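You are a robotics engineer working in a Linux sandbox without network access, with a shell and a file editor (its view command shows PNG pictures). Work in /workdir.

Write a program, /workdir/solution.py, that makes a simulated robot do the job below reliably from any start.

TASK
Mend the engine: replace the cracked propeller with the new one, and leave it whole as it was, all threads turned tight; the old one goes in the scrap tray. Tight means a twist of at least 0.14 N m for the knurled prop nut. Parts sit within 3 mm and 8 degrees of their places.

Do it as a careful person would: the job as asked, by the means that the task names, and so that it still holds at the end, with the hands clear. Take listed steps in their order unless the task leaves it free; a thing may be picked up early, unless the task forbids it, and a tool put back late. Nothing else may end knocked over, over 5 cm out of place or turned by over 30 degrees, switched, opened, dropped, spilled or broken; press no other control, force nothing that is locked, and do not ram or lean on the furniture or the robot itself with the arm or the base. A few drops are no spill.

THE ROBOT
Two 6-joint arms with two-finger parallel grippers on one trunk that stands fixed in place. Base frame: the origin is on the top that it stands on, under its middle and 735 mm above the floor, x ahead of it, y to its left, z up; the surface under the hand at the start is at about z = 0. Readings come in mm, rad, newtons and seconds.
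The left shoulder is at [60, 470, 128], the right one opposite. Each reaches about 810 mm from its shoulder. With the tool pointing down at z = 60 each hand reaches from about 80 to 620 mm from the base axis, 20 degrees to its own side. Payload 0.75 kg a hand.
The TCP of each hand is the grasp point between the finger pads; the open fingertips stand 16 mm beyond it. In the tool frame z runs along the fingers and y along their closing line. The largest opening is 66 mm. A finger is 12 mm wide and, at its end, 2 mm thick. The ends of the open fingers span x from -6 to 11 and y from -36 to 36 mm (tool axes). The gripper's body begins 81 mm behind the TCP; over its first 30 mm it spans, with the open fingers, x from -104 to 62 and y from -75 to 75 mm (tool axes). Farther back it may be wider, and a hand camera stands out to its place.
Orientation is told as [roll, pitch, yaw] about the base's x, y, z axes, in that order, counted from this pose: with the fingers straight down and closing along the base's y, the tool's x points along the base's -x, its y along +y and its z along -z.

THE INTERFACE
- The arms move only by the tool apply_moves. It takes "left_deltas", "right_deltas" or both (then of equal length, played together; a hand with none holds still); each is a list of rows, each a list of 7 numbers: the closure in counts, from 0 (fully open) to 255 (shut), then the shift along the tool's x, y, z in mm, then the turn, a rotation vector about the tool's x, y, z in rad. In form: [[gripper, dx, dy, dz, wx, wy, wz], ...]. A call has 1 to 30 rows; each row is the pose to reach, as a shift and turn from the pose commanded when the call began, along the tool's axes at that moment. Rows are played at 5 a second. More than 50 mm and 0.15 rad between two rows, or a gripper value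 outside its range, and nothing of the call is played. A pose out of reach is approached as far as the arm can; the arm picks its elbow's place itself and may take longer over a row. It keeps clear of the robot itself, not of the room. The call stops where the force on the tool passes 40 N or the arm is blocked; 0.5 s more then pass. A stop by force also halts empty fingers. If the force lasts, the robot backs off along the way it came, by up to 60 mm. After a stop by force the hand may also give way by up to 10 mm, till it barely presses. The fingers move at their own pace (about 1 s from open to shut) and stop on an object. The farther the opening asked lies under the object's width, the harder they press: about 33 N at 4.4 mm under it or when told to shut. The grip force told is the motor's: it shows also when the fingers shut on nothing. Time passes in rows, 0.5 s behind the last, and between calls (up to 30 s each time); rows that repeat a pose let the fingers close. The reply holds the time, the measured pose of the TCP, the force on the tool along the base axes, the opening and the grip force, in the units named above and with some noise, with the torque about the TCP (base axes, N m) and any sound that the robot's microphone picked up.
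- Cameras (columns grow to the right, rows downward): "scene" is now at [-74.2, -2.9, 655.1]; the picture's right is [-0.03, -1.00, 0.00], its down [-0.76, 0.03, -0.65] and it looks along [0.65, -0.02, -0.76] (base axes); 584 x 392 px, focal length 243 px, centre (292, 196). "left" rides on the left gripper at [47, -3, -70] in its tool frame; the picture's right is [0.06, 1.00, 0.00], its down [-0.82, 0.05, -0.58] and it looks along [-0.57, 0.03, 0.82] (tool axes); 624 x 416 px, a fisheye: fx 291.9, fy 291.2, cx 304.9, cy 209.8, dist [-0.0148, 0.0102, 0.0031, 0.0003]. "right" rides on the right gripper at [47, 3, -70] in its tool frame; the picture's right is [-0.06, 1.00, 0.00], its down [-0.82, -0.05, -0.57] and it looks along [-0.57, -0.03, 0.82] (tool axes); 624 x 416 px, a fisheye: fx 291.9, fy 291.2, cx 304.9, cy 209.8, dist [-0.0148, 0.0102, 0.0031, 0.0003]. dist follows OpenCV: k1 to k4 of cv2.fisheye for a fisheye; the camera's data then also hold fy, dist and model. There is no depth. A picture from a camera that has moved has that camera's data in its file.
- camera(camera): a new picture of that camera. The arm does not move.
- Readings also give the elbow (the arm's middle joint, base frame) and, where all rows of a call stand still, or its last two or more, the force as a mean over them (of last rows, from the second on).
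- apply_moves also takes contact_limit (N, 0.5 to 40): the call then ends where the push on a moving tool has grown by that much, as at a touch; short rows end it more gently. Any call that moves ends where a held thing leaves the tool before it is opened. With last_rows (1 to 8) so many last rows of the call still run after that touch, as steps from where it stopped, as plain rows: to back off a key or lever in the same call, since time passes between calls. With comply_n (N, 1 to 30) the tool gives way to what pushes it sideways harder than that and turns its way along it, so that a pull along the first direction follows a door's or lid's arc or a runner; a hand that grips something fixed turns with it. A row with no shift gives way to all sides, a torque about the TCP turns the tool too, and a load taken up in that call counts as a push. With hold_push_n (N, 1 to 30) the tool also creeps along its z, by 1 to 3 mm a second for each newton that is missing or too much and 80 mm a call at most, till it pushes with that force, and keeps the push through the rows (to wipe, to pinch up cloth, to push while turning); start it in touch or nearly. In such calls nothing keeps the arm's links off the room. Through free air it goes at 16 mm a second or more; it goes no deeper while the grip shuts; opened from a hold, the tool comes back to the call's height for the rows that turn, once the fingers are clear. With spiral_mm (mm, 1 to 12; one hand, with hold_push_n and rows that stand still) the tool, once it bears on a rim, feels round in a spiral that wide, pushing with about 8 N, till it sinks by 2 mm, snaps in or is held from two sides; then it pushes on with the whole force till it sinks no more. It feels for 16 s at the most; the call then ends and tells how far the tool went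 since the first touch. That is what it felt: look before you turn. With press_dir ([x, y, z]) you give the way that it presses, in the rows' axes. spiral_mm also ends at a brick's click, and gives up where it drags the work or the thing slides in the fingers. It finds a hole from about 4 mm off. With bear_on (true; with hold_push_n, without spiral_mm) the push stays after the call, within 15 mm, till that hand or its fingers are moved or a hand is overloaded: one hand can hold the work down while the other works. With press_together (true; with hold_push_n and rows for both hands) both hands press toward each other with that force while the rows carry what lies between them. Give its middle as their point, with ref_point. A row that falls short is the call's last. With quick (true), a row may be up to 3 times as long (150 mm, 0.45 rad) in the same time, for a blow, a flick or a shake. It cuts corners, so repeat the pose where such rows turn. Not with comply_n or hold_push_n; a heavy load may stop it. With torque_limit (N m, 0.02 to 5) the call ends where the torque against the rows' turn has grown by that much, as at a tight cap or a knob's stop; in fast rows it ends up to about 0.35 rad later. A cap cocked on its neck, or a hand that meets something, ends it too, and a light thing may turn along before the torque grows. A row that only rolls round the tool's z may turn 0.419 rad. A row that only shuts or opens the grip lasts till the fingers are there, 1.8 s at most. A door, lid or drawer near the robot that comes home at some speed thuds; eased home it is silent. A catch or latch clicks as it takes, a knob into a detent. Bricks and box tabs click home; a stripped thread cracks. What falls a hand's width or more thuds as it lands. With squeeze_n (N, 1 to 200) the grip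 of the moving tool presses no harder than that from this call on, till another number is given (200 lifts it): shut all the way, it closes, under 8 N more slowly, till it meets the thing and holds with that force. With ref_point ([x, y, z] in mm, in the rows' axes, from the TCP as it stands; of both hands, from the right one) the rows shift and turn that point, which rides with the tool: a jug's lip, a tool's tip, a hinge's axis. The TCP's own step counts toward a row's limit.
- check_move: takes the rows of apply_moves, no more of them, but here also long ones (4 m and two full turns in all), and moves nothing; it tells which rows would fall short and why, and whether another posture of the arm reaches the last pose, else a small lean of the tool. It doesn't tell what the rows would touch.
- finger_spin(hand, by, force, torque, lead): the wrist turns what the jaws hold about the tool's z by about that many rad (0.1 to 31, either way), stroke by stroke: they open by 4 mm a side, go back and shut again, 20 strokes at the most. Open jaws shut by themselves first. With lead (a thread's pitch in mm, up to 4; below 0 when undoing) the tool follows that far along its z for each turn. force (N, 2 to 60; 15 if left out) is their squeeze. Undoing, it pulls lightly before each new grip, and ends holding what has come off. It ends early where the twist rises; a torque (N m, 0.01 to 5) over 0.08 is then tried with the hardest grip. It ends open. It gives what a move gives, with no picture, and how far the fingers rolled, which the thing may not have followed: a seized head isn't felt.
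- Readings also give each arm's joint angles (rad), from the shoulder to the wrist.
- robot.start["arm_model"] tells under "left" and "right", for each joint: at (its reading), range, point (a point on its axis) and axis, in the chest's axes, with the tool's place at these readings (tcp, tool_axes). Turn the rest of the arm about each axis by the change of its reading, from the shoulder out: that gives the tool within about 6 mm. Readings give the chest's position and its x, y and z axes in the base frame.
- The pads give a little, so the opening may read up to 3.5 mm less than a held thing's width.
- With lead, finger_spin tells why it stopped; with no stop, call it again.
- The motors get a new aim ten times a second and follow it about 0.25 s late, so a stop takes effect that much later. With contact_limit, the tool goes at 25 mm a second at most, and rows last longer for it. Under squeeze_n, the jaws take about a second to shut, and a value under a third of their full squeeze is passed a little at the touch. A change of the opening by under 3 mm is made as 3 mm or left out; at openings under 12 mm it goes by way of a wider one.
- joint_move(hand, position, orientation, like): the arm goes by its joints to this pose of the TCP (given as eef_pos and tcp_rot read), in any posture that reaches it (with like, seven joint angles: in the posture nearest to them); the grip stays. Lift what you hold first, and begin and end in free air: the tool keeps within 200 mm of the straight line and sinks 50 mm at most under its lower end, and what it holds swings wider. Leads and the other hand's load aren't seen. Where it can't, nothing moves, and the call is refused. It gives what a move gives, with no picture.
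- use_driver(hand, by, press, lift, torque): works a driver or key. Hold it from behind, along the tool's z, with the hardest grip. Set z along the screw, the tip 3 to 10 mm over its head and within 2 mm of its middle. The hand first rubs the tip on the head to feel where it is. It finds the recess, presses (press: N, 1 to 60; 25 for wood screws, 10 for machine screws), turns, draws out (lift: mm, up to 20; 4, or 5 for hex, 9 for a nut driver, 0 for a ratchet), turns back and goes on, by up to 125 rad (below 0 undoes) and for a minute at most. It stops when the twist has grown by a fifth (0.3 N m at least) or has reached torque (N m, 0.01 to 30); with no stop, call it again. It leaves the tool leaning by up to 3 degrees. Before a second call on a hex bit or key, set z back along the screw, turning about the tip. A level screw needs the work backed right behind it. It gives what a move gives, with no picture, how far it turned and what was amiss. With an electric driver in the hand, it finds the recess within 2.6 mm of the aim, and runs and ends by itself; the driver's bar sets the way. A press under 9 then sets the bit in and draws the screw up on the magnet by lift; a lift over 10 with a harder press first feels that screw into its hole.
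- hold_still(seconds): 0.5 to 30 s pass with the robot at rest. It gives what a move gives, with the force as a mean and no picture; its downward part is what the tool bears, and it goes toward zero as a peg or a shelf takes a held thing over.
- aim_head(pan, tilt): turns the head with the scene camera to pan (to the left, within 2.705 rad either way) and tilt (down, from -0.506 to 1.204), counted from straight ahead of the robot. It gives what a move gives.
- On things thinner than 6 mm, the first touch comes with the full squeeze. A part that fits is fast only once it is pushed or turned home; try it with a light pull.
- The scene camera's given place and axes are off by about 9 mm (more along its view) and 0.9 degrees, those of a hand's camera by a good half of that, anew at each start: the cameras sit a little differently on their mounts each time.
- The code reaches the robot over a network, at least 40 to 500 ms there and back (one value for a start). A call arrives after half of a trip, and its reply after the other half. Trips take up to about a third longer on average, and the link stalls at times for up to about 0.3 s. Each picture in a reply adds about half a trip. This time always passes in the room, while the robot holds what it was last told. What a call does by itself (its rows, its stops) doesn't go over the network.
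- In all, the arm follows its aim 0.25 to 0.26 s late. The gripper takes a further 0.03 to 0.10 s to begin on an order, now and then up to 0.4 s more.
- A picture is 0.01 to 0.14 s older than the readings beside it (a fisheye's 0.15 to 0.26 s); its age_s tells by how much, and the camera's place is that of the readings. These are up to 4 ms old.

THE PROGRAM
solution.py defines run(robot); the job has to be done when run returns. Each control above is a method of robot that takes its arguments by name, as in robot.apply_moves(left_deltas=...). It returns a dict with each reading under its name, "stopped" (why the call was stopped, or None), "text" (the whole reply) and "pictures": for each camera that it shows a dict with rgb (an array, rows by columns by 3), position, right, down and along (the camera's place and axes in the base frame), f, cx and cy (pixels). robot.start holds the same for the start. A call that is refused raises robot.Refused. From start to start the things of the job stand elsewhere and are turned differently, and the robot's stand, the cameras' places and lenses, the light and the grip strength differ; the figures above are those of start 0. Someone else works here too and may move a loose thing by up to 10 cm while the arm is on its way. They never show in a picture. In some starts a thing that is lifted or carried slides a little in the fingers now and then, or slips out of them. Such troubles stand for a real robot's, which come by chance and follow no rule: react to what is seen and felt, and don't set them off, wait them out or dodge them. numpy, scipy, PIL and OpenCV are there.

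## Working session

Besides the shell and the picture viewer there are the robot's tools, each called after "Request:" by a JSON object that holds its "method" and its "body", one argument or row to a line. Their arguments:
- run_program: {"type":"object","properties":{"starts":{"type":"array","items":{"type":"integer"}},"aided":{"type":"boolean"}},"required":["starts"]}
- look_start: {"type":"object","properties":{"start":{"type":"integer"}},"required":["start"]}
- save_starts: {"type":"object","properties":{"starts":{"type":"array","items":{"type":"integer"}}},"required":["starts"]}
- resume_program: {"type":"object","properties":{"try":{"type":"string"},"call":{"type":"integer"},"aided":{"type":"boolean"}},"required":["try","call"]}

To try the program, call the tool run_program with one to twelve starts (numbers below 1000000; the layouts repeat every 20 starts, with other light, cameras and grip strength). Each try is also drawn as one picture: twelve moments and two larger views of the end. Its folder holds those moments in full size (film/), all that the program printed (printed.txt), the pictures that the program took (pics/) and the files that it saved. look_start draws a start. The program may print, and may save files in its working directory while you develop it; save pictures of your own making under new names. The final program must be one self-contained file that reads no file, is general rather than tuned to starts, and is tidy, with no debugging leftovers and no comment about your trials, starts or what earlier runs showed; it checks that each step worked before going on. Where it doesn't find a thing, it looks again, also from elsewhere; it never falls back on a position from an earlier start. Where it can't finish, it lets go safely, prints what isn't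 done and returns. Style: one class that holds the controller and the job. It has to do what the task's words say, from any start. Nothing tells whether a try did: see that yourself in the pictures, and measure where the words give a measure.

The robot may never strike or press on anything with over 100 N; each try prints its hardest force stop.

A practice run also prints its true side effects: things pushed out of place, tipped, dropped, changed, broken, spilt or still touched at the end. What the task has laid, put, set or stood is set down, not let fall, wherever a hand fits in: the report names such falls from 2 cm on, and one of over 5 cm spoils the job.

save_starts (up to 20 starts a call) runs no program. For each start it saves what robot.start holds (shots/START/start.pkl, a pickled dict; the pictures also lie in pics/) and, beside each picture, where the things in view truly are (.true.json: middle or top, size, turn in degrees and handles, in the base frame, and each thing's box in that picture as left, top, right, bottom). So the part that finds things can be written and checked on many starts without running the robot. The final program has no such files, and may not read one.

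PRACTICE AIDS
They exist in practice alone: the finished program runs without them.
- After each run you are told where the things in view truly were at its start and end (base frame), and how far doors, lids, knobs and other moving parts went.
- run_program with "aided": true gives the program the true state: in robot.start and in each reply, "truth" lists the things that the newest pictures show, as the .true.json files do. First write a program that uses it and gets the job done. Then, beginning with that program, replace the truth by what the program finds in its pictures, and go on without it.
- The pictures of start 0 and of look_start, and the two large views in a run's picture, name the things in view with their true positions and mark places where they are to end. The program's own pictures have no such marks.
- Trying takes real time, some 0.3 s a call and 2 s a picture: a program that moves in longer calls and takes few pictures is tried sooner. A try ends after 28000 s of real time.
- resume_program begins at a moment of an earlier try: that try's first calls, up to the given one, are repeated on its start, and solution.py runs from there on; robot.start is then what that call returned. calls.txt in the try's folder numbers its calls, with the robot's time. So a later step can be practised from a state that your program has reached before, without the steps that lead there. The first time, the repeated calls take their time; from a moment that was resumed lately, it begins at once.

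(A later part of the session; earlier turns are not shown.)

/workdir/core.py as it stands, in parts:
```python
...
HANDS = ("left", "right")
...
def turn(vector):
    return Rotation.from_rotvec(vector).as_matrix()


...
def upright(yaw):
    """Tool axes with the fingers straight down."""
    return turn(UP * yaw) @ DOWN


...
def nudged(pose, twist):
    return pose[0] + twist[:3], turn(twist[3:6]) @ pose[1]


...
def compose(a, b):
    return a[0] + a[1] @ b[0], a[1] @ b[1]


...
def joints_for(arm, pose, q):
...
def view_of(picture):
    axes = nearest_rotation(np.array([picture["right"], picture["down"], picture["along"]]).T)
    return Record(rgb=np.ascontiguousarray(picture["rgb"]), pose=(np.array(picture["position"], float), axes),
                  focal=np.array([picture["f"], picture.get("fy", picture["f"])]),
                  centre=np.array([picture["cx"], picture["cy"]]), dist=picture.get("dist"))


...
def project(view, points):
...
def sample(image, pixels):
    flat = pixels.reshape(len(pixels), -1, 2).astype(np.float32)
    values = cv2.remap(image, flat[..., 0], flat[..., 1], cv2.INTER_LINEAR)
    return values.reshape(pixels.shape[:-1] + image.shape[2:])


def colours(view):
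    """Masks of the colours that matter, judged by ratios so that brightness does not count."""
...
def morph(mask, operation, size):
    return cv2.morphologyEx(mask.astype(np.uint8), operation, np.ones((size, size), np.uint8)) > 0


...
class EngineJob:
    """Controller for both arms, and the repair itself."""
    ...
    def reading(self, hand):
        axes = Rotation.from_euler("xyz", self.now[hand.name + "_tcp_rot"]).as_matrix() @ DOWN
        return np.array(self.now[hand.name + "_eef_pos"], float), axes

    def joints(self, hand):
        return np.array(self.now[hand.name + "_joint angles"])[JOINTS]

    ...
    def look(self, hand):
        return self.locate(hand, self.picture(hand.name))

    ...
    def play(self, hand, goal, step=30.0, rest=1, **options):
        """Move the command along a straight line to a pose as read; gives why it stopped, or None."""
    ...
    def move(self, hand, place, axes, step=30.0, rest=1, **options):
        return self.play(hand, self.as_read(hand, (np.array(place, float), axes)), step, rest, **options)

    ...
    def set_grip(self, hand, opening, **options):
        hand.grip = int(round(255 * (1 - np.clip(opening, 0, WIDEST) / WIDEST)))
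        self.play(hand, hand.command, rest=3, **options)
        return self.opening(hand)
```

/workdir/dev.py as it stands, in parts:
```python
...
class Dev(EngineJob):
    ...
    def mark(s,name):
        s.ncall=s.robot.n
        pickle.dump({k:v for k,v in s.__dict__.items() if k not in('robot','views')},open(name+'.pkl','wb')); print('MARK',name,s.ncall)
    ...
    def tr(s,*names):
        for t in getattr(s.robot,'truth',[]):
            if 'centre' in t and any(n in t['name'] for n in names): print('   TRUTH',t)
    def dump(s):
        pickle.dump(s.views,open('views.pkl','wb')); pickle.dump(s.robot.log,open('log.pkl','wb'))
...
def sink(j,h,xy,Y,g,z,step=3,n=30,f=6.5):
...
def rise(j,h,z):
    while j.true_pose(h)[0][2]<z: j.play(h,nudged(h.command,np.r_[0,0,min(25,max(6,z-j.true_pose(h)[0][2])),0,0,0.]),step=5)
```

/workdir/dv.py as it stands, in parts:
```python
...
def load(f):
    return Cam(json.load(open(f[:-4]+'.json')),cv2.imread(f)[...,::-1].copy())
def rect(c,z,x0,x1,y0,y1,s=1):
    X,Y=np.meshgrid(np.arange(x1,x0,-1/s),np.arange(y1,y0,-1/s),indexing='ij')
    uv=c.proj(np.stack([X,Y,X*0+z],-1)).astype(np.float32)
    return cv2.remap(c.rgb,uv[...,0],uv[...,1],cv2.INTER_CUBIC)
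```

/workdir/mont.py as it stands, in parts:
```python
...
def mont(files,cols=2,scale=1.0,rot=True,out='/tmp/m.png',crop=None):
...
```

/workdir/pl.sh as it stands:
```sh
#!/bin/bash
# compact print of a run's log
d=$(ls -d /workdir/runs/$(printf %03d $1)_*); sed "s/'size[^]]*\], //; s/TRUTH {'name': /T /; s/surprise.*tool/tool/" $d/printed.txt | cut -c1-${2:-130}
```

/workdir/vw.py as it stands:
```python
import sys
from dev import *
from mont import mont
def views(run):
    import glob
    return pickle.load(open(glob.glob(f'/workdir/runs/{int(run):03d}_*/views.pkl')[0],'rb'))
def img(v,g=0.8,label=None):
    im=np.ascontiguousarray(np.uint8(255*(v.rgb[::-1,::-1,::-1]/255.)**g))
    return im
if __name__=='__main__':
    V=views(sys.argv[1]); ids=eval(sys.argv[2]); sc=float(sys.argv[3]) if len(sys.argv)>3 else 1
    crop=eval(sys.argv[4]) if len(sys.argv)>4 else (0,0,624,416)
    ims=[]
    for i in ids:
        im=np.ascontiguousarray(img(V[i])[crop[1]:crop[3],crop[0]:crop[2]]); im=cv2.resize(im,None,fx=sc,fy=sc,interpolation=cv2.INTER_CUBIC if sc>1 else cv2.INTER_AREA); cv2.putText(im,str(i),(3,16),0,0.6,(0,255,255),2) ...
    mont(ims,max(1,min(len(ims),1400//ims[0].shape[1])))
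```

```bash
cd /workdir; ./pl.sh 19 | sed ':a;N;$!ba;s/ *\n    lag/ lag/g' | head -70
```

```text
  #435 apply r [328.1, -3.3, 143.9] [0.04, 0.032, -2.625] F[-3.0, -6.2, -3.4] Tz0.0 op32.0 g0.1   
  #436 apply r [327.6, -3.9, 145.0] [0.042, 0.029, -2.625] F[-2.1, -4.9, -4.0] Tz0.02 op32.0 g0.1   
  #437 apply r [327.4, -3.4, 145.1] [0.04, 0.031, -2.625] F[5.9, 10.3, 3.8] Tz0.03 op22.9 g32.5   
MARK o 437
  #438 apply r [327.1, -3.2, 144.9] [0.016, 0.047, 3.07] F[-4.8, -9.5, -5.4] Tz0.03 op22.9 g33.0   
  #439 apply r [327.1, -3.2, 144.9] [0.012, 0.049, 3.014] F[6.8, 12.2, 3.9] Tz0.06 op22.9 g33.3 lag 0.007
  #440 apply r [327.0, -3.1, 144.9] [0.009, 0.051, 2.964] F[7.2, 13.1, 5.5] Tz0.01 op22.9 g32.9 lag 0.007
  #441 apply r [326.9, -3.4, 144.9] [0.009, 0.05, 2.922] F[-5.5, -11.8, -5.6] Tz0.07 op22.9 g33.7 lag 0.015
  #442 apply r [326.9, -3.4, 144.9] [0.006, 0.051, 2.868] F[-2.4, -5.6, -4.3] Tz0.05 op22.9 g32.9 lag 0.011
  #443 apply r [327.0, -3.4, 144.8] [0.004, 0.05, 2.819] F[6.3, 11.4, 5.5] Tz0.06 op22.9 g32.8 lag 0.012
  #444 apply r [327.0, -3.3, 144.8] [0.0, 0.051, 2.77] F[4.9, 10.4, 3.2] Tz0.05 op22.9 g32.9 lag 0.013
  #445 apply r [327.0, -3.3, 144.8] [-0.004, 0.049, 2.719] F[-1.3, -1.1, -0.5] Tz0.05 op22.9 g33.4 lag 0.012
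  #446 apply r [327.0, -3.3, 144.8] [-0.005, 0.051, 2.665] F[5.5, 10.1, 3.0] Tz0.05 op22.9 g33.7 lag 0.008
  #447 apply r [326.9, -3.3, 144.8] [-0.008, 0.051, 2.612] F[5.2, 7.1, -0.1] Tz0.07 op22.9 g32.4 lag 0.005
  #448 apply r [327.0, -3.3, 144.8] [-0.01, 0.049, 2.567] F[-1.2, -3.1, -5.5] Tz0.05 op22.9 g33.3 lag 0.01
  #449 apply r [326.9, -3.5, 144.8] [-0.011, 0.049, 2.522] F[-6.6, -11.4, -7.1] Tz0.06 op22.9 g32.9 lag 0.015
  #450 apply r [327.0, -3.4, 144.8] [-0.014, 0.049, 2.466] F[6.1, 11.2, 3.4] Tz0.08 op22.9 g32.8 lag 0.009
  #451 apply r [327.0, -3.4, 144.8] [-0.017, 0.047, 2.424] F[1.0, -0.5, -1.8] Tz0.12 op22.6 g32.9 lag 0.017
  #452 apply r [327.0, -3.5, 144.7] [-0.019, 0.045, 2.376] F[7.4, 13.0, 5.5] Tz0.15 op22.6 g33.2 lag 0.019
  #453 apply r [326.9, -4.2, 144.8] [-0.021, 0.044, 2.334] F[-2.8, -5.7, -8.2] Tz0.17 op22.6 g33.0 lag 0.027
  #454 apply r [326.9, -4.2, 144.8] [-0.023, 0.044, 2.281] F[-2.4, -4.2, -7.2] Tz0.18 op22.6 g33.0 lag 0.024
  #455 apply r [326.9, -4.2, 144.7] [-0.025, 0.044, 2.232] F[3.0, 3.7, -1.6] Tz0.22 op22.9 g33.1 lag 0.026
 view0 #456 right sup 40 tool [-42.25  -0.16 145.37] [ -0.26   0.92 126.96]
   T 'engine stand', 'centre': [326.0, -11.0, 77.0], 'yaw': -89.0, 'tilt': 0, 'foot_top_z': [12.0, 142.0]}
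   T 'new propeller', 'centre': [328.0, -10.0, 115.0], 'yaw': -91.0, 'tilt': 0, 'foot_top_z': [109.0, 121.0]}
   T 'prop washer', 'centre': [328.0, -11.0, 124.0], 'yaw': -86.0, 'tilt': 0, 'foot_top_z': [121.0, 126.0]}
   T 'knurled prop nut', 'centre': [328.0, -11.0, 133.0], 'yaw': 167.0, 'tilt': 0, 'foot_top_z': [126.0, 139.0]}
  #457 apply r [327.0, -4.1, 144.7] [-0.026, 0.042, 2.189] F[4.9, 8.3, 1.0] Tz0.25 op22.9 g32.7 lag 0.033
 view1 #458 right sup 39 tool [-41.97  -0.03 145.47] [ -0.25   0.98 124.49]
   T 'engine stand', 'centre': [326.0, -11.0, 77.0], 'yaw': -89.0, 'tilt': 0, 'foot_top_z': [12.0, 142.0]}
   T 'new propeller', 'centre': [328.0, -10.0, 115.0], 'yaw': -91.0, 'tilt': 0, 'foot_top_z': [109.0, 121.0]}
   T 'prop washer', 'centre': [328.0, -11.0, 124.0], 'yaw': -86.0, 'tilt': 0, 'foot_top_z': [121.0, 126.0]}
   T 'knurled prop nut', 'centre': [328.0, -11.0, 133.0], 'yaw': 165.0, 'tilt': 0, 'foot_top_z': [126.0, 139.0]}
  #459 apply r [327.0, -4.1, 144.7] [-0.028, 0.04, 2.14] F[1.7, 3.1, -0.6] Tz0.23 op22.9 g33.0 lag 0.034
 view2 #460 right sup 41 tool [-41.86  -0.01 145.48] [ -0.25   0.94 121.62]
   T 'engine stand', 'centre': [326.0, -11.0, 77.0], 'yaw': -89.0, 'tilt': 0, 'foot_top_z': [12.0, 142.0]}
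   T 'new propeller', 'centre': [328.0, -10.0, 115.0], 'yaw': -91.0, 'tilt': 0, 'foot_top_z': [109.0, 121.0]}
   T 'prop washer', 'centre': [328.0, -11.0, 124.0], 'yaw': -86.0, 'tilt': 0, 'foot_top_z': [121.0, 126.0]}
   T 'knurled prop nut', 'centre': [328.0, -11.0, 133.0], 'yaw': 162.0, 'tilt': 0, 'foot_top_z': [126.0, 139.0]}
  #461 apply r [327.0, -4.1, 144.7] [-0.032, 0.039, 2.089] F[4.8, 7.6, 1.3] Tz0.31 op22.9 g33.4 lag 0.033
 view3 #462 right sup 42 tool [-41.98   0.02 145.46] [ -0.33   0.9  118.75]
   T 'engine stand', 'centre': [326.0, -11.0, 77.0], 'yaw': -89.0, 'tilt': 0, 'foot_top_z': [12.0, 142.0]}
   T 'new propeller', 'centre': [328.0, -10.0, 115.0], 'yaw': -91.0, 'tilt': 0, 'foot_top_z': [109.0, 121.0]}
   T 'prop washer', 'centre': [328.0, -11.0, 124.0], 'yaw': -86.0, 'tilt': 0, 'foot_top_z': [121.0, 126.0]}
   T 'knurled prop nut', 'centre': [328.0, -11.0, 133.0], 'yaw': 159.0, 'tilt': 0, 'foot_top_z': [126.0, 139.0]}
  #463 apply r [327.3, -4.7, 145.3] [-0.032, 0.042, 2.065] F[-3.1, -4.9, -3.1] Tz0.06 op33.8 g0.2   
 view4 #464 right sup 45 tool [-41.61  -0.57 146.07] [ -0.49   1.03 117.37]
   T 'engine stand', 'centre': [326.0, -11.0, 77.0], 'yaw': -89.0, 'tilt': 0, 'foot_top_z': [12.0, 142.0]}
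   T 'new propeller', 'centre': [328.0, -10.0, 115.0], 'yaw': -91.0, 'tilt': 0, 'foot_top_z': [109.0, 121.0]}
   T 'prop washer', 'centre': [328.0, -11.0, 124.0], 'yaw': -86.0, 'tilt': 0, 'foot_top_z': [121.0, 126.0]}
   T 'knurled prop nut', 'centre': [328.0, -11.0, 133.0], 'yaw': 159.0, 'tilt': 0, 'foot_top_z': [126.0, 139.0]}
MARK p 464
```

```bash
cd /workdir
cat > solution.py <<'E'
import sys; sys.path.insert(0,'/workdir')
from dev import *
def run(robot):
    j=Dev(robot,'019_start0/p'); L,R=j.hands['left'],j.hands['right']
    Y=upright(np.pi/2)
    try:
        j.robot.verbose=False
        S=np.array([-41,0,0]); C=np.array([-70.8,-275.8,0]); g=np.array([3.,0,0])
        rise(j,R,165); j.set_grip(R,66); j.move(R,S+[0,-30,180],Y); j.look(R); j.move(R,C+[0,0,180],Y); j.look(R)
        j.move(R,C+[0,0,110]-Y@g,Y); j.look(R); j.tr('cone')
        sink(j,R,C,Y,g,35,step=5); j.look(R); j.set_grip(R,0); j.look(R); j.tr('cone'); rise(j,R,60)
        j.move(R,C+[0,0,195],Y); j.look(R); j.move(R,S+[0,-60,190],Y); j.look(R); j.move(R,S+[0,0,190]-Y@g,Y); j.look(R); j.tr('cone'); j.mark('q')
        sink(j,R,S,Y,g,120); j.look(R); j.tr('cone','new','stand'); j.mark('r')
        j.robot.verbose=True
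        for i in range(14):
            j.play(R,nudged(R.command,np.r_[0,0,-3,0,0,0.]),step=3)
            if 'heard' in j.now['text'] or j.now['right_force'][2]>28: break
        j.look(R); j.tr('cone','new','stand'); j.mark('s')
        j.set_grip(R,66); rise(j,R,200); j.look(R); j.tr('cone','new','stand')
    finally: j.dump()
E
```

```text
(no output)
```

Request:
{"method": "resume_program", "body": {
  "try": "019_start0",
  "call": 464,
  "aided": true
}}

```text
start 0: the program ran to its end; ended at 694 s after 64 calls; force stops 0; side effects: none; picture: runs/020_start0/film.png
truly, at the start (base frame, mm): engine stand middle [327.0, -10.0, 77.0], turned -89.0 degrees; new propeller middle [442.0, -229.0, 26.0], turned -89.0 degrees; spinner cone middle [329.0, -10.0, 140.0], turned -89.0 degrees; cracked propeller middle [329.0, -10.0, 115.0], turned -89.0 degrees; scrap tray top [457.0, 196.0, 16.0], turned -89.0 degrees; scrap tray middle [457.0, 196.0, 23.0], turned -89.0 degrees; teal project board middle [369.0, -10.0, 14.0], turned -89.0 degrees; engine leaflet middle [646.0, -109.0, 133.0], turned -90.0 degrees
truly, at the end (base frame, mm): engine stand middle [326.0, -11.0, 77.0], turned -89.0 degrees; new propeller middle [328.0, -10.0, 115.0], turned -91.0 degrees; prop washer middle [328.0, -11.0, 124.0], turned -86.0 degrees; knurled prop nut middle [328.0, -11.0, 133.0], turned 159.0 degrees; spinner cone middle [328.0, -11.0, 140.0], turned -90.0 degrees; cracked propeller middle [453.0, 192.0, 22.0], turned -90.0 degrees; scrap tray top [451.0, 196.0, 16.0], turned -91.0 degrees; teal project board middle [369.0, -10.0, 14.0], turned -89.0 degrees; scrap tray middle [451.0, 196.0, 23.0], turned -91.0 degrees;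 engine leaflet middle [646.0, -109.0, 133.0], turned -90.0 degrees
e': [326.0, -11.0, 77.0], 'size': [150.0, 114.0, 130.0], 'yaw': -89.0, 'tilt': 0, 'foot_top_z': [12.0, 142.0]}
   TRUTH {'name': 'new propeller', 'centre': [328.0, -10.0, 115.0], 'size': [228.0, 25.0, 12.0], 'yaw': -91.0, 'tilt': 0, 'foot_top_z': [109.0, 121.0]}
   TRUTH {'name': 'spinner cone', 'centre': [328.0, -11.0, 141.0], 'size': [56.0, 56.0, 67.0], 'yaw': -90.0, 'tilt': 1, 'foot_top_z': [107.0, 175.0]}
MARK r 517
  #518 apply r [327.9, -0.3, 127.8] [-0.05, 0.018, 1.585] F[3.4, 6.3, 6.7] Tz-0.03 op54.9 g33.2   
  #519 apply r [328.1, -0.0, 127.7] [-0.052, 0.012, 1.585] F[3.6, 7.2, 10.5] Tz-0.05 op54.9 g32.1   
  #520 apply r [327.9, -0.1, 127.7] [-0.056, 0.005, 1.585] F[5.3, 9.2, 12.7] Tz-0.03 op54.9 g32.9   
  #521 apply r [327.5, -0.4, 126.9] [-0.058, 0.005, 1.587] F[2.5, 7.3, 14.4] Tz0.0 op54.9 g32.6   ['heard: snap']
 view9 #522 right sup 47 surprise [-0.07  0.18 -0.16] [-0.02  0.06 -0.04] tool [-41.83   3.4  127.35] [-0.38 -0.48 89.7 ]
   TRUTH {'name': 'engine stand', 'centre': [326.0, -11.0, 77.0], 'size': [150.0, 114.0, 130.0], 'yaw': -89.0, 'tilt': 0, 'foot_top_z': [12.0, 142.0]}
   TRUTH {'name': 'new propeller', 'centre': [328.0, -10.0, 115.0], 'size': [228.0, 25.0, 12.0], 'yaw': -91.0, 'tilt': 0, 'foot_top_z': [109.0, 121.0]}
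   TRUTH {'name': 'spinner cone', 'centre': [328.0, -11.0, 140.0], 'size': [56.0, 56.0, 67.0], 'yaw': -90.0, 'tilt': 0, 'foot_top_z': [106.0, 173.0]}
MARK s 522
  #523 apply r [328.7, -3.0, 116.2] [-0.05, 0.016, 1.583] F[2.0, 5.7, 1.9] Tz-0.06 op65.8 g0.0   
  #524 apply r [328.4, -4.0, 139.3] [-0.049, 0.019, 1.58] F[-5.8, -9.3, -3.3] Tz-0.02 op65.8 g0.0   
  #525 apply r [328.4, -3.6, 167.7] [-0.051, 0.014, 1.58] F[-6.4, -12.7, -4.3] Tz0.01 op65.8 g0.0   
  #526 apply r [329.1, -2.0, 192.4] [-0.05, 0.012, 1.581] F[-7.7, -13.1, -5.3] Tz0.02 op65.8 g0.1   
  #527 apply r [328.3, -3.3, 199.8] [-0.05, 0.012, 1.581] F[-7.5, -12.0, -5.2] Tz0.01 op65.8 g0.0   
 view10 #528 right sup 69 surprise [0.32 0.11 0.18] [ 0.01 -0.02  0.03] tool [-40.31   0.67 200.57] [-0.46  0.11 90.23]
   TRUTH {'name': 'engine stand', 'centre': [326.0, -11.0, 77.0], 'size': [150.0, 114.0, 130.0], 'yaw': -89.0, 'tilt': 0, 'foot_top_z': [12.0, 142.0]}
   TRUTH {'name': 'new propeller', 'centre': [328.0, -10.0, 115.0], 'size': [228.0, 25.0, 12.0], 'yaw': -91.0, 'tilt': 0, 'foot_top_z': [109.0, 121.0]}
   TRUTH {'name': 'spinner cone', 'centre': [328.0, -11.0, 140.0], 'size': [56.0, 56.0, 67.0], 'yaw': -90.0, 'tilt': 0, 'foot_top_z': [106.0, 173.0]}
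```

```bash
cd /workdir; ./pl.sh 20 160 | head -90;  python vw.py 20 "[0,1,2,4,5,7,8,9,10]" 0.7
```

```text
 view0 #468 right sup 66 tool [-40.69 -27.49 163.25] [-0.95  1.56 90.55]
 view1 #470 right sup 97 tool [ -69.32 -274.69  173.62] [-0.13  0.48 90.15]
 view2 #472 right sup 89 tool [ -70.61 -272.89  108.12] [-0.29 -0.58 89.96]
   T 'spinner cone', 'centre': [303.0, -287.0, 46.0], 'yaw': -90.0, 'tilt': 0, 'foot_top_z': [12.0, 79.0]}
    sink [  0.18  -0.09 108.11] Fz 2.9
    sink [  0.02   0.44 104.12] Fz 2.2
    sink [  0.78   1.08 100.33] Fz 3.1
    sink [ 0.19  0.22 95.05] Fz 2.5
    sink [ 0.65  0.63 89.56] Fz 2.6
    sink [ 0.59  0.27 84.67] Fz 2.1
    sink [ 0.53  0.2  79.88] Fz 3.6
    sink [-0.13 -0.48 74.09] Fz 3.0
    sink [ 0.84  0.12 69.11] Fz 3.3
    sink [ 0.37 -0.34 64.62] Fz 2.7
    sink [ 0.32 -0.43 59.44] Fz 3.3
    sink [ 0.89 -0.34 53.26] Fz 3.1
    sink [ 0.43 -0.41 49.07] Fz 3.3
    sink [ 0.47 -0.22 45.17] Fz 2.5
    sink [-0.37 -0.69 39.5 ] Fz 3.1
    sink [ 0.82  0.49 34.53] Fz 3.0
 view3 #488 right sup 47 tool [ -69.98 -272.32   34.42] [-0.69 -0.61 89.5 ]
 view4 #490 right sup 39 tool [ -70.58 -272.83   33.32] [-0.75 -0.23 89.5 ]
   T 'spinner cone', 'centre': [302.0, -287.0, 46.0], 'yaw': -90.0, 'tilt': 0, 'foot_top_z': [12.0, 79.0]}
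 view5 #494 right sup 62 tool [ -70.09 -274.95  185.61] [-0.06  1.27 90.13]
 view6 #496 right sup 56 tool [-42.56 -60.02 183.77] [-0.57  0.56 90.24]
 view7 #498 right sup 37 tool [-40.31   4.68 185.94] [-0.61  0.65 90.24]
   T 'spinner cone', 'centre': [329.0, -9.0, 198.0], 'yaw': -89.0, 'tilt': 1, 'foot_top_z': [164.0, 232.0]}
MARK q 498
    sink [  0.71   1.68 185.98] Fz -5.9
    sink [  0.72   1.68 170.57] Fz 3.3
    sink [  0.37   1.39 166.18] Fz 2.7
    sink [ -0.2    0.6  162.08] Fz 2.6
    sink [ -0.25   0.   158.77] Fz -1.1
    sink [ -0.47   0.   155.77] Fz 3.4
    sink [ -0.92  -0.79 152.76] Fz 3.5
    sink [ -0.62  -0.89 152.06] Fz 0.2
    sink [ -0.34  -0.5  147.64] Fz 3.0
    sink [ -0.35  -0.4  144.15] Fz 2.3
    sink [ -0.16  -0.2  141.94] Fz 2.6
    sink [  0.53  -0.11 138.84] Fz 2.4
    sink [  0.84   0.48 137.22] Fz 1.8
    sink [  0.82   0.28 133.92] Fz 2.3
    sink [ -0.68   0.88 129.54] Fz 2.9
    sink [ -0.59   0.78 129.31] Fz 4.1
    sink [ -0.5    0.87 129.16] Fz 4.6
    sink [ -0.61   0.46 129.03] Fz 6.5
    sink [ -0.42   0.36 128.59] Fz 8.7
 view8 #517 right sup 48 tool [-41.66   3.14 128.37] [-0.63  0.41 89.7 ]
   T 'engine stand', 'centre': [326.0, -11.0, 77.0], 'yaw': -89.0, 'tilt': 0, 'foot_top_z': [12.0, 142.0]}
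   T 'new propeller', 'centre': [328.0, -10.0, 115.0], 'yaw': -91.0, 'tilt': 0, 'foot_top_z': [109.0, 121.0]}
   T 'spinner cone', 'centre': [328.0, -11.0, 141.0], 'yaw': -90.0, 'tilt': 1, 'foot_top_z': [107.0, 175.0]}
MARK r 517
  #518 apply r [327.9, -0.3, 127.8] [-0.05, 0.018, 1.585] F[3.4, 6.3, 6.7] Tz-0.03 op54.9 g33.2   
  #519 apply r [328.1, -0.0, 127.7] [-0.052, 0.012, 1.585] F[3.6, 7.2, 10.5] Tz-0.05 op54.9 g32.1   
  #520 apply r [327.9, -0.1, 127.7] [-0.056, 0.005, 1.585] F[5.3, 9.2, 12.7] Tz-0.03 op54.9 g32.9   
  #521 apply r [327.5, -0.4, 126.9] [-0.058, 0.005, 1.587] F[2.5, 7.3, 14.4] Tz0.0 op54.9 g32.6   ['heard: snap']
 view9 #522 right sup 47 tool [-41.83   3.4  127.35] [-0.38 -0.48 89.7 ]
   T 'engine stand', 'centre': [326.0, -11.0, 77.0], 'yaw': -89.0, 'tilt': 0, 'foot_top_z': [12.0, 142.0]}
   T 'new propeller', 'centre': [328.0, -10.0, 115.0], 'yaw': -91.0, 'tilt': 0, 'foot_top_z': [109.0, 121.0]}
   T 'spinner cone', 'centre': [328.0, -11.0, 140.0], 'yaw': -90.0, 'tilt': 0, 'foot_top_z': [106.0, 173.0]}
MARK s 522
  #523 apply r [328.7, -3.0, 116.2] [-0.05, 0.016, 1.583] F[2.0, 5.7, 1.9] Tz-0.06 op65.8 g0.0   
  #524 apply r [328.4, -4.0, 139.3] [-0.049, 0.019, 1.58] F[-5.8, -9.3, -3.3] Tz-0.02 op65.8 g0.0   
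  #525 apply r [328.4, -3.6, 167.7] [-0.051, 0.014, 1.58] F[-6.4, -12.7, -4.3] Tz0.01 op65.8 g0.0   
  #526 apply r [329.1, -2.0, 192.4] [-0.05, 0.012, 1.581] F[-7.7, -13.1, -5.3] Tz0.02 op65.8 g0.1   
  #527 apply r [328.3, -3.3, 199.8] [-0.05, 0.012, 1.581] F[-7.5, -12.0, -5.2] Tz0.01 op65.8 g0.0   
 view10 #528 right sup 69 tool [-40.31   0.67 200.57] [-0.46  0.11 90.23]
   T 'engine stand', 'centre': [326.0, -11.0, 77.0], 'yaw': -89.0, 'tilt': 0, 'foot_top_z': [12.0, 142.0]}
   T 'new propeller', 'centre': [328.0, -10.0, 115.0], 'yaw': -91.0, 'tilt': 0, 'foot_top_z': [109.0, 121.0]}
   T 'spinner cone', 'centre': [328.0, -11.0, 140.0], 'yaw': -90.0, 'tilt': 0, 'foot_top_z': [106.0, 173.0]}
```

View /tmp/m.png

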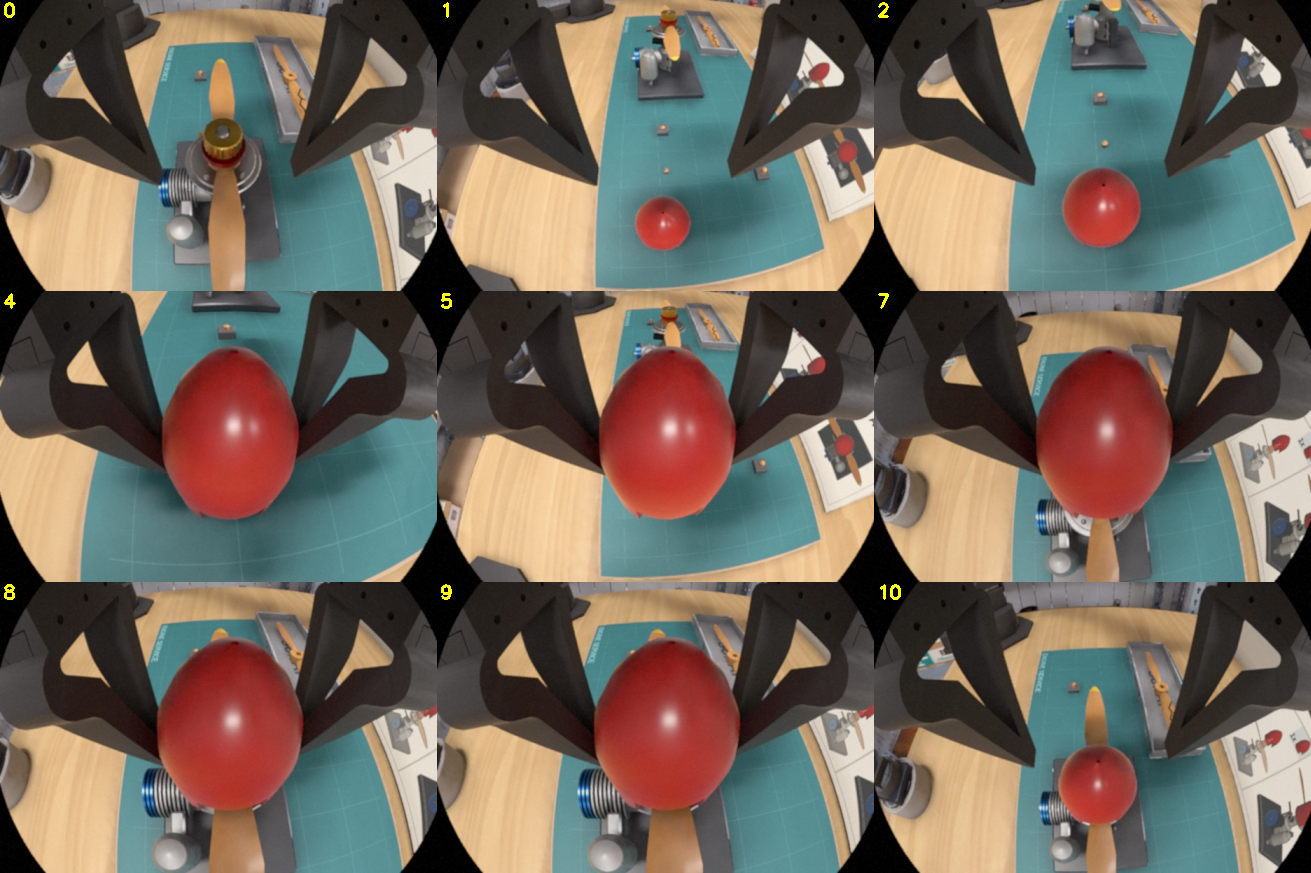

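```bash
cd /workdir
cat > t12.py <<'E'
from dev import *
import glob
np.set_printoptions(precision=0)
def recon(run,state):
    log=pickle.load(open(glob.glob(f'runs/{run:03d}_*/log.pkl')[0],'rb'))
    st=pickle.load(open('runs/'+state+'.pkl','rb'))
    cmd={h:st['hands'][h].command for h in HANDS}; out=[]
    j=EngineJob.__new__(EngineJob); j.__dict__.update(st)
    prev={h:joints_for(j.hands[h].arm,j.reading(j.hands[h]),j.joints(j.hands[h])) for h in HANDS}
    for n,k,a,o in log:
        if k!='apply_moves': continue
        h='left' if 'left_deltas' in a else 'right'; H=j.hands[h]; j.now=o
        r=a[h+'_deltas'][-1]
        cmd[h]=compose(cmd[h],(np.array(r[1:4]),turn(r[4:7])))
        if o['stopped']: break
        q=joints_for(H.arm,j.reading(H),j.joints(H)); qc=joints_for(H.arm,cmd[h],j.joints(H))
        out.append((n,h,q,q-prev[h],qc-q,j.reading(H)[0],o[h+'_force'])); prev[h]=q
    return out
D=recon(16,'012_start0/i')+recon(20,'019_start0/p')+recon(12,'011_start0/h')+recon(11,'010_start0/g')
for h in HANDS:
  for near in (0,1):
    d=[x for x in D if x[1]==h and abs(x[6][2])<6.5 and (abs(x[5][1])<70)==near]
    print(h,'near engine' if near else 'far',len(d))
    for k in range(6):
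        up=[1000*x[4][k] for x in d if x[3][k]>0.004]; dn=[1000*x[4][k] for x in d if x[3][k]<-0.004]
        f=lambda v:'%6.1f +-%4.1f (%2d)'%(np.median(v),np.std(v),len(v)) if v else '      -         '
        print('  joint',k,'cmd-q moving+',f(up),' moving-',f(dn))
E
python t12.py
```

```text
left far 4
  joint 0 cmd-q moving+       -           moving-   -0.6 +- 0.8 ( 2)
  joint 1 cmd-q moving+    4.7 +- 0.7 ( 2)  moving-    2.0 +- 0.0 ( 1)
  joint 2 cmd-q moving+    0.4 +- 5.1 ( 3)  moving-       -         
  joint 3 cmd-q moving+    0.8 +- 3.8 ( 3)  moving-       -         
  joint 4 cmd-q moving+    1.0 +- 0.0 ( 1)  moving-   -2.7 +- 2.7 ( 2)
  joint 5 cmd-q moving+    3.0 +- 0.0 ( 1)  moving-   -1.7 +- 3.3 ( 2)
left near engine 12
  joint 0 cmd-q moving+   -4.6 +- 1.3 ( 2)  moving-       -         
  joint 1 cmd-q moving+    6.1 +- 2.4 ( 5)  moving-  -23.5 +- 0.0 ( 1)
  joint 2 cmd-q moving+   12.4 +- 0.6 ( 3)  moving-   -6.0 +- 2.0 ( 4)
  joint 3 cmd-q moving+    4.8 +- 0.2 ( 2)  moving-    9.2 +- 2.3 ( 3)
  joint 4 cmd-q moving+    5.7 +- 0.0 ( 1)  moving-   -7.9 +- 1.5 ( 6)
  joint 5 cmd-q moving+   -5.2 +- 2.6 ( 4)  moving-   -1.0 +- 1.8 ( 3)
right far 60
  joint 0 cmd-q moving+   -1.8 +- 0.0 ( 1)  moving-   -3.4 +- 1.6 ( 7)
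  joint 1 cmd-q moving+   -1.6 +- 2.8 (33)  moving-  -21.3 +- 5.4 (18)
  joint 2 cmd-q moving+   -0.2 +- 4.9 (38)  moving-  -13.5 +- 5.2 (13)
  joint 3 cmd-q moving+    3.1 +- 0.1 ( 3)  moving-       -         
  joint 4 cmd-q moving+   15.5 +- 4.0 (13)  moving-    8.8 +- 5.7 (43)
  joint 5 cmd-q moving+   -4.3 +- 5.3 ( 6)  moving-   -5.9 +- 3.2 ( 9)
right near engine 74
  joint 0 cmd-q moving+   -3.7 +- 2.7 ( 8)  moving-   -5.2 +- 1.2 ( 4)
  joint 1 cmd-q moving+   -6.4 +-11.3 (12)  moving-  -34.4 +- 7.9 (21)
  joint 2 cmd-q moving+    1.9 +-10.1 (50)  moving-   -7.9 +-17.9 (17)
  joint 3 cmd-q moving+   11.2 +- 0.0 ( 1)  moving-    8.3 +- 2.0 ( 5)
  joint 4 cmd-q moving+    7.5 +-10.1 (17)  moving-   -0.3 +- 6.8 (53)
  joint 5 cmd-q moving+    3.0 +- 2.6 ( 9)  moving-   -3.9 +- 5.1 ( 4)
```

```bash
cd /workdir; cat >> vw.py <<'E'
def rect(v,c,z,half=40,res=5,g=0.7):
    a=np.arange(-half*res,half*res+1)/res
    X,Yy=np.meshgrid(a,-a)
    P=np.stack([c[0]+X,c[1]+Yy,np.full_like(X,z)],-1)
    im=sample(v.rgb,project(v,P))
    return np.ascontiguousarray(np.uint8(255*(im[...,::-1]/255.)**g))
def ring(im,r,half=40,res=5,col=(0,255,0),c=(0,0)):
    for t in np.arange(0,6.28,0.2): cv2.circle(im,(int(round((half+c[0]+r*np.cos(t))*res)),int(round((half-c[1]-r*np.sin(t))*res))),1,col,-1)
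    return im
E
python - <<'E'
import re
s=open('vw.py').read()
i=s.index("if __name__"); k=s.index("def rect")
open('vw.py','w').write(s[:i]+s[k:]+s[i:k])
E
python - <<'E'
from vw import *
V=views(12); L=views(11); W=views(10)
ims=[]
for v,c,z in [(V[0],(-41,1.1),109),(V[1],(-41,1.1),109),(V[1],(-41,1.1),142),(L[3],(-40.7,-0.3),109),(L[4],(-40.7,-0.3),109),(W[9],(-40.7,-0.3),109)]:
    im=rect(v,c,z,40,5); ring(im,28 if z<120 else 4); ims.append(im)
mont(ims,3)
E
```

```text
(no output)
```

View /tmp/m.png

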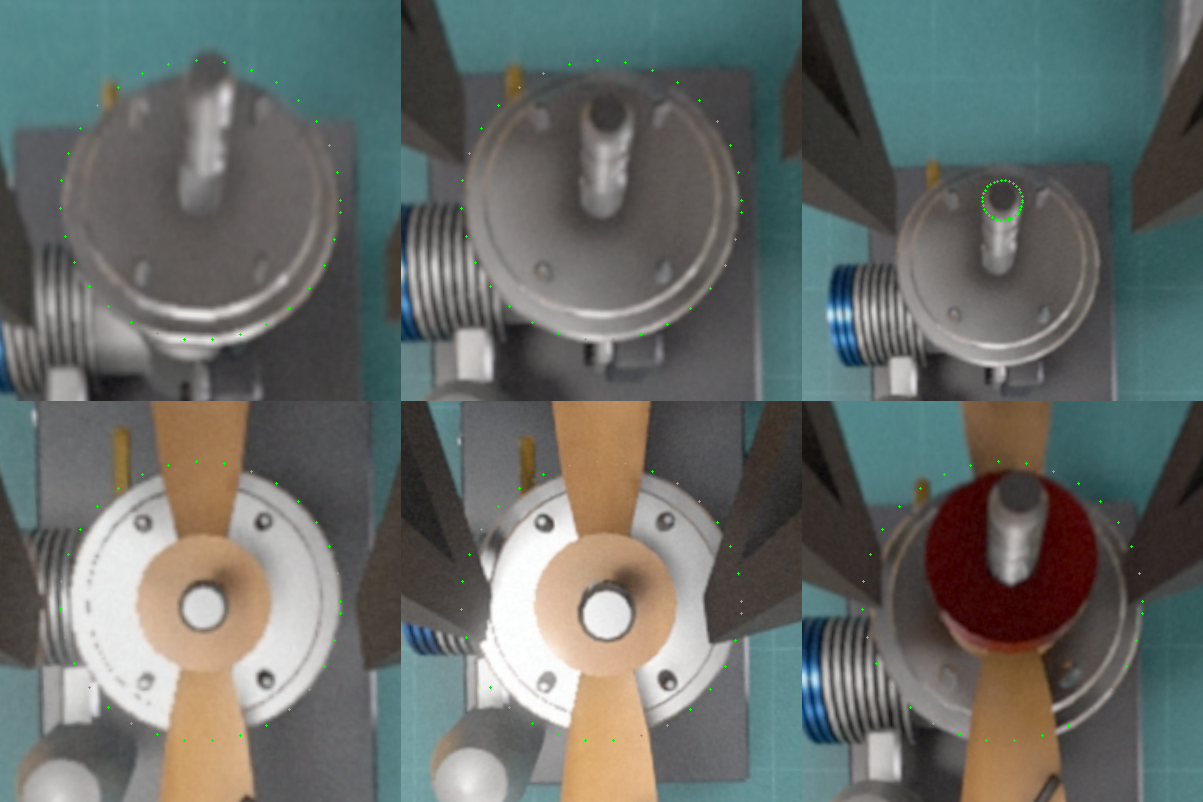

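```bash
cd /workdir; python - <<'E'
from vw import *
V=views(12); L=views(11); W=views(10); C=views(20)
def grid(im,half,res,st=10):
    for k in range(-(half//st)*st,half+1,st):
        for m in range(-(half//st)*st,half+1,st):
            cv2.circle(im,(int((half+k)*res),int((half-m)*res)),1,(0,255,255) if k and m else (0,0,255),-1)
    return im
ims=[grid(rect(V[2],(69.2,-220.3),26,120,2.5),120,2.5), grid(rect(L[1],(-40.7,-0.3),115,120,2.5),120,2.5),grid(rect(V[0],(-42,1),20,120,2.5),120,2.5), grid(rect(L[1],(-42,0),20,120,2.5),120,2.5)]
mont(ims,2)
E
```

```text
(no output)
```

View /tmp/m.png

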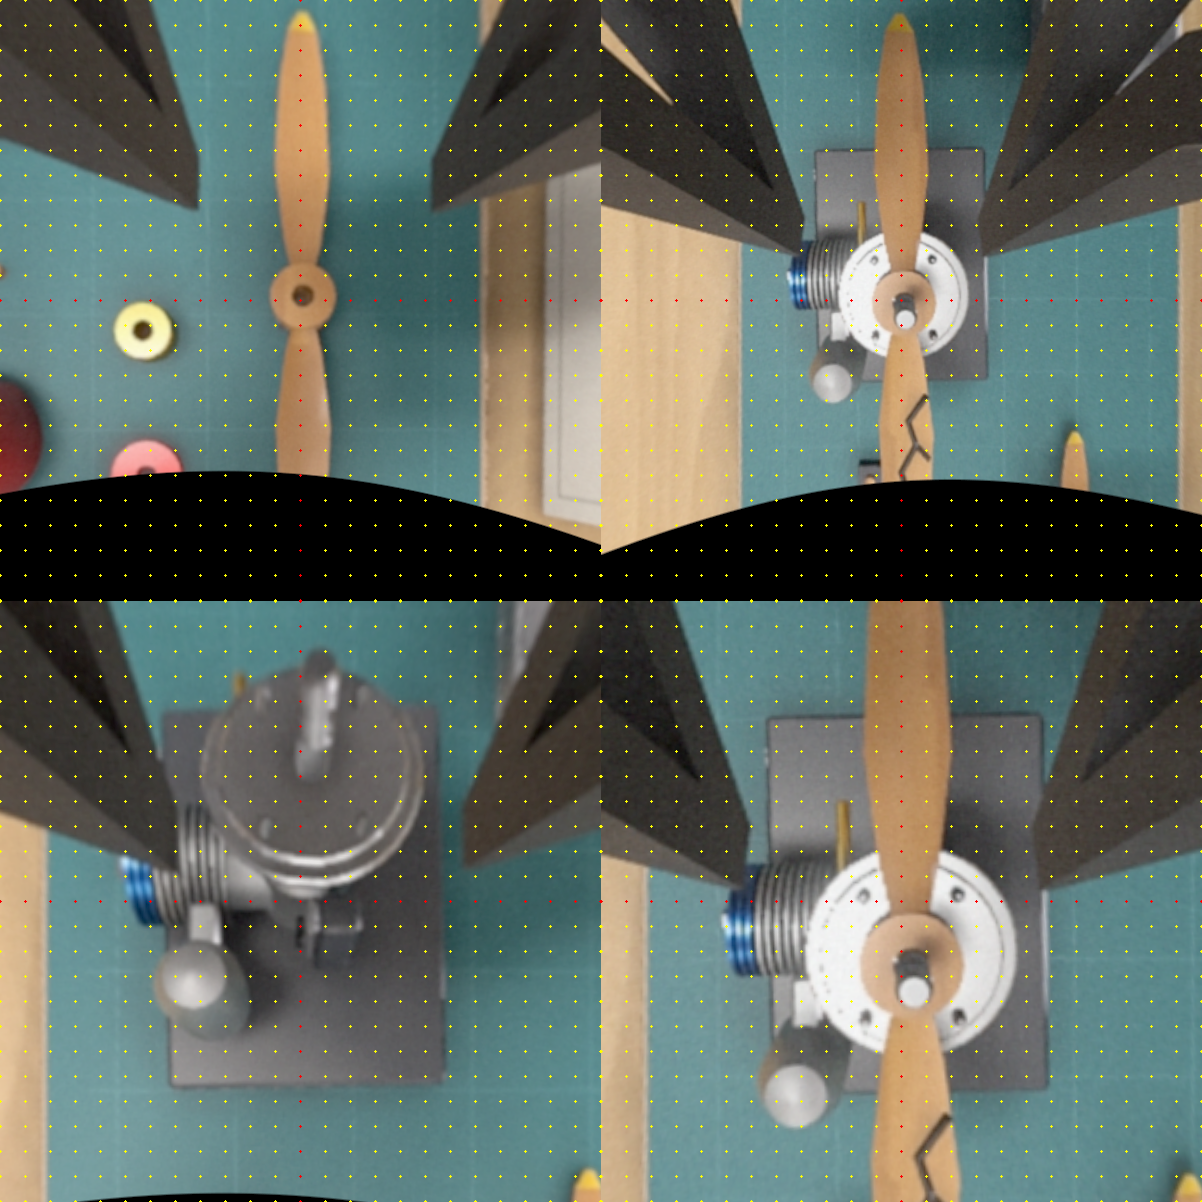

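```bash
cd /workdir; python - <<'E'
from vw import *
for s in range(20):
    st=pickle.load(open(f'shots/{s}/start.pkl','rb'))
    row=[]
    for c in ('scene','left','right'):
        v=view_of(st['pictures'][c]); m=colours(v)
        t=np.median(v.rgb[morph(m.teal,cv2.MORPH_ERODE,5)],0); w=np.median(v.rgb[morph(m.wood,cv2.MORPH_ERODE,5)],0)
        row.append('%s teal %3d %5.2f %5.2f wood %3d %5.2f %5.2f'%(c[0],t[1],np.log(t[0]/t[1]),np.log(t[2]/t[1]),w[1],np.log(w[0]/w[1]),np.log(w[2]/w[1])))
    print(s,' | '.join(row))
ims=[]
for s in range(20):
    st=pickle.load(open(f'shots/{s}/start.pkl','rb')); ims.append(np.ascontiguousarray(st['pictures']['right']['rgb'][::-1,::-1,::-1]))
mont(ims,4,0.55)
E
```

```text
0 s teal  97 -0.57  0.03 wood 140  0.26 -0.39 | l teal  93 -0.56  0.03 wood 112  0.26 -0.43 | r teal 105 -0.56  0.03 wood 154  0.25 -0.37
1 s teal  94 -0.63 -0.02 wood 147  0.21 -0.45 | l teal  90 -0.55 -0.06 wood 116  0.27 -0.42 | r teal  75 -0.53 -0.05 wood 118  0.27 -0.34
2 s teal 101 -0.57 -0.07 wood 147  0.26 -0.47 | l teal 117 -0.51 -0.07 wood 146  0.24 -0.44 | r teal 106 -0.55 -0.05 wood 153  0.26 -0.42
3 s teal 100 -0.60 -0.02 wood 148  0.24 -0.41 | l teal 100 -0.54 -0.02 wood 129  0.24 -0.47 | r teal 102 -0.58  0.00 wood 147  0.24 -0.41
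4 s teal  83 -0.55 -0.05 wood 126  0.28 -0.43 | l teal  86 -0.54 -0.06 wood 117  0.27 -0.44 | r teal 100 -0.53 -0.02 wood 145  0.24 -0.38
5 s teal 100 -0.56 -0.07 wood 145  0.27 -0.48 | l teal 117 -0.56 -0.04 wood 147  0.25 -0.48 | r teal 108 -0.55 -0.05 wood 153  0.26 -0.41
6 s teal  99 -0.57 -0.02 wood 145  0.26 -0.42 | l teal 111 -0.50  0.00 wood 124  0.24 -0.46 | r teal 108 -0.59 -0.01 wood 157  0.23 -0.43
7 s teal 104 -0.49 -0.07 wood 154  0.25 -0.45 | l teal  88 -0.49 -0.07 wood 131  0.24 -0.43 | r teal  97 -0.55 -0.03 wood 151  0.26 -0.42
8 s teal 101 -0.64  0.02 wood 137  0.21 -0.38 | l teal 108 -0.51 -0.03 wood 136  0.26 -0.45 | r teal 102 -0.60  0.01 wood 153  0.21 -0.40
9 s teal  88 -0.53 -0.08 wood 141  0.18 -0.41 | l teal  96 -0.50 -0.04 wood 135  0.26 -0.41 | r teal  86 -0.50 -0.07 wood 130  0.27 -0.32
10 s teal 100 -0.49 -0.05 wood 147  0.26 -0.42 | l teal 101 -0.52 -0.02 wood 124  0.27 -0.46 | r teal 118 -0.48 -0.03 wood 170  0.21 -0.38
11 s teal  98 -0.60 -0.01 wood 149  0.24 -0.43 | l teal 105 -0.50 -0.05 wood 138  0.27 -0.42 | r teal 108 -0.54 -0.01 wood 157  0.25 -0.36
12 s teal  96 -0.65  0.00 wood 130  0.24 -0.44 | l teal 117 -0.44 -0.02 wood 134  0.22 -0.44 | r teal 107 -0.56 -0.03 wood 158  0.26 -0.41
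13 s teal  90 -0.53 -0.06 wood 129  0.28 -0.38 | l teal 105 -0.59  0.03 wood 114  0.20 -0.45 | r teal  95 -0.60  0.02 wood 139  0.22 -0.37
14 s teal  93 -0.66  0.03 wood 133  0.22 -0.39 | l teal  96 -0.61  0.02 wood 128  0.20 -0.41 | r teal 114 -0.55  0.00 wood 168  0.26 -0.39
15 s teal 104 -0.55  0.00 wood 153  0.24 -0.41 | l teal  98 -0.49  0.00 wood 129  0.26 -0.36 | r teal 111 -0.55  0.00 wood 164  0.23 -0.40
16 s teal 119 -0.64  0.00 wood 155  0.22 -0.37 | l teal 118 -0.55 -0.01 wood 140  0.25 -0.45 | r teal 123 -0.56 -0.02 wood 168  0.26 -0.36
17 s teal  87 -0.59  0.00 wood 130  0.25 -0.41 | l teal 101 -0.46 -0.01 wood 125  0.29 -0.24 | r teal  97 -0.51 -0.01 wood 141  0.25 -0.31
18 s teal 115 -0.62  0.05 wood 159  0.17 -0.37 | l teal 148 -0.46  0.02 wood 175  0.22 -0.38 | r teal 120 -0.58  0.04 wood 167  0.21 -0.36
19 s teal 103 -0.59 -0.01 wood 153  0.21 -0.43 | l teal 105 -0.51 -0.04 wood 138  0.25 -0.46 | r teal  91 -0.60 -0.01 wood 138  0.22 -0.43
```

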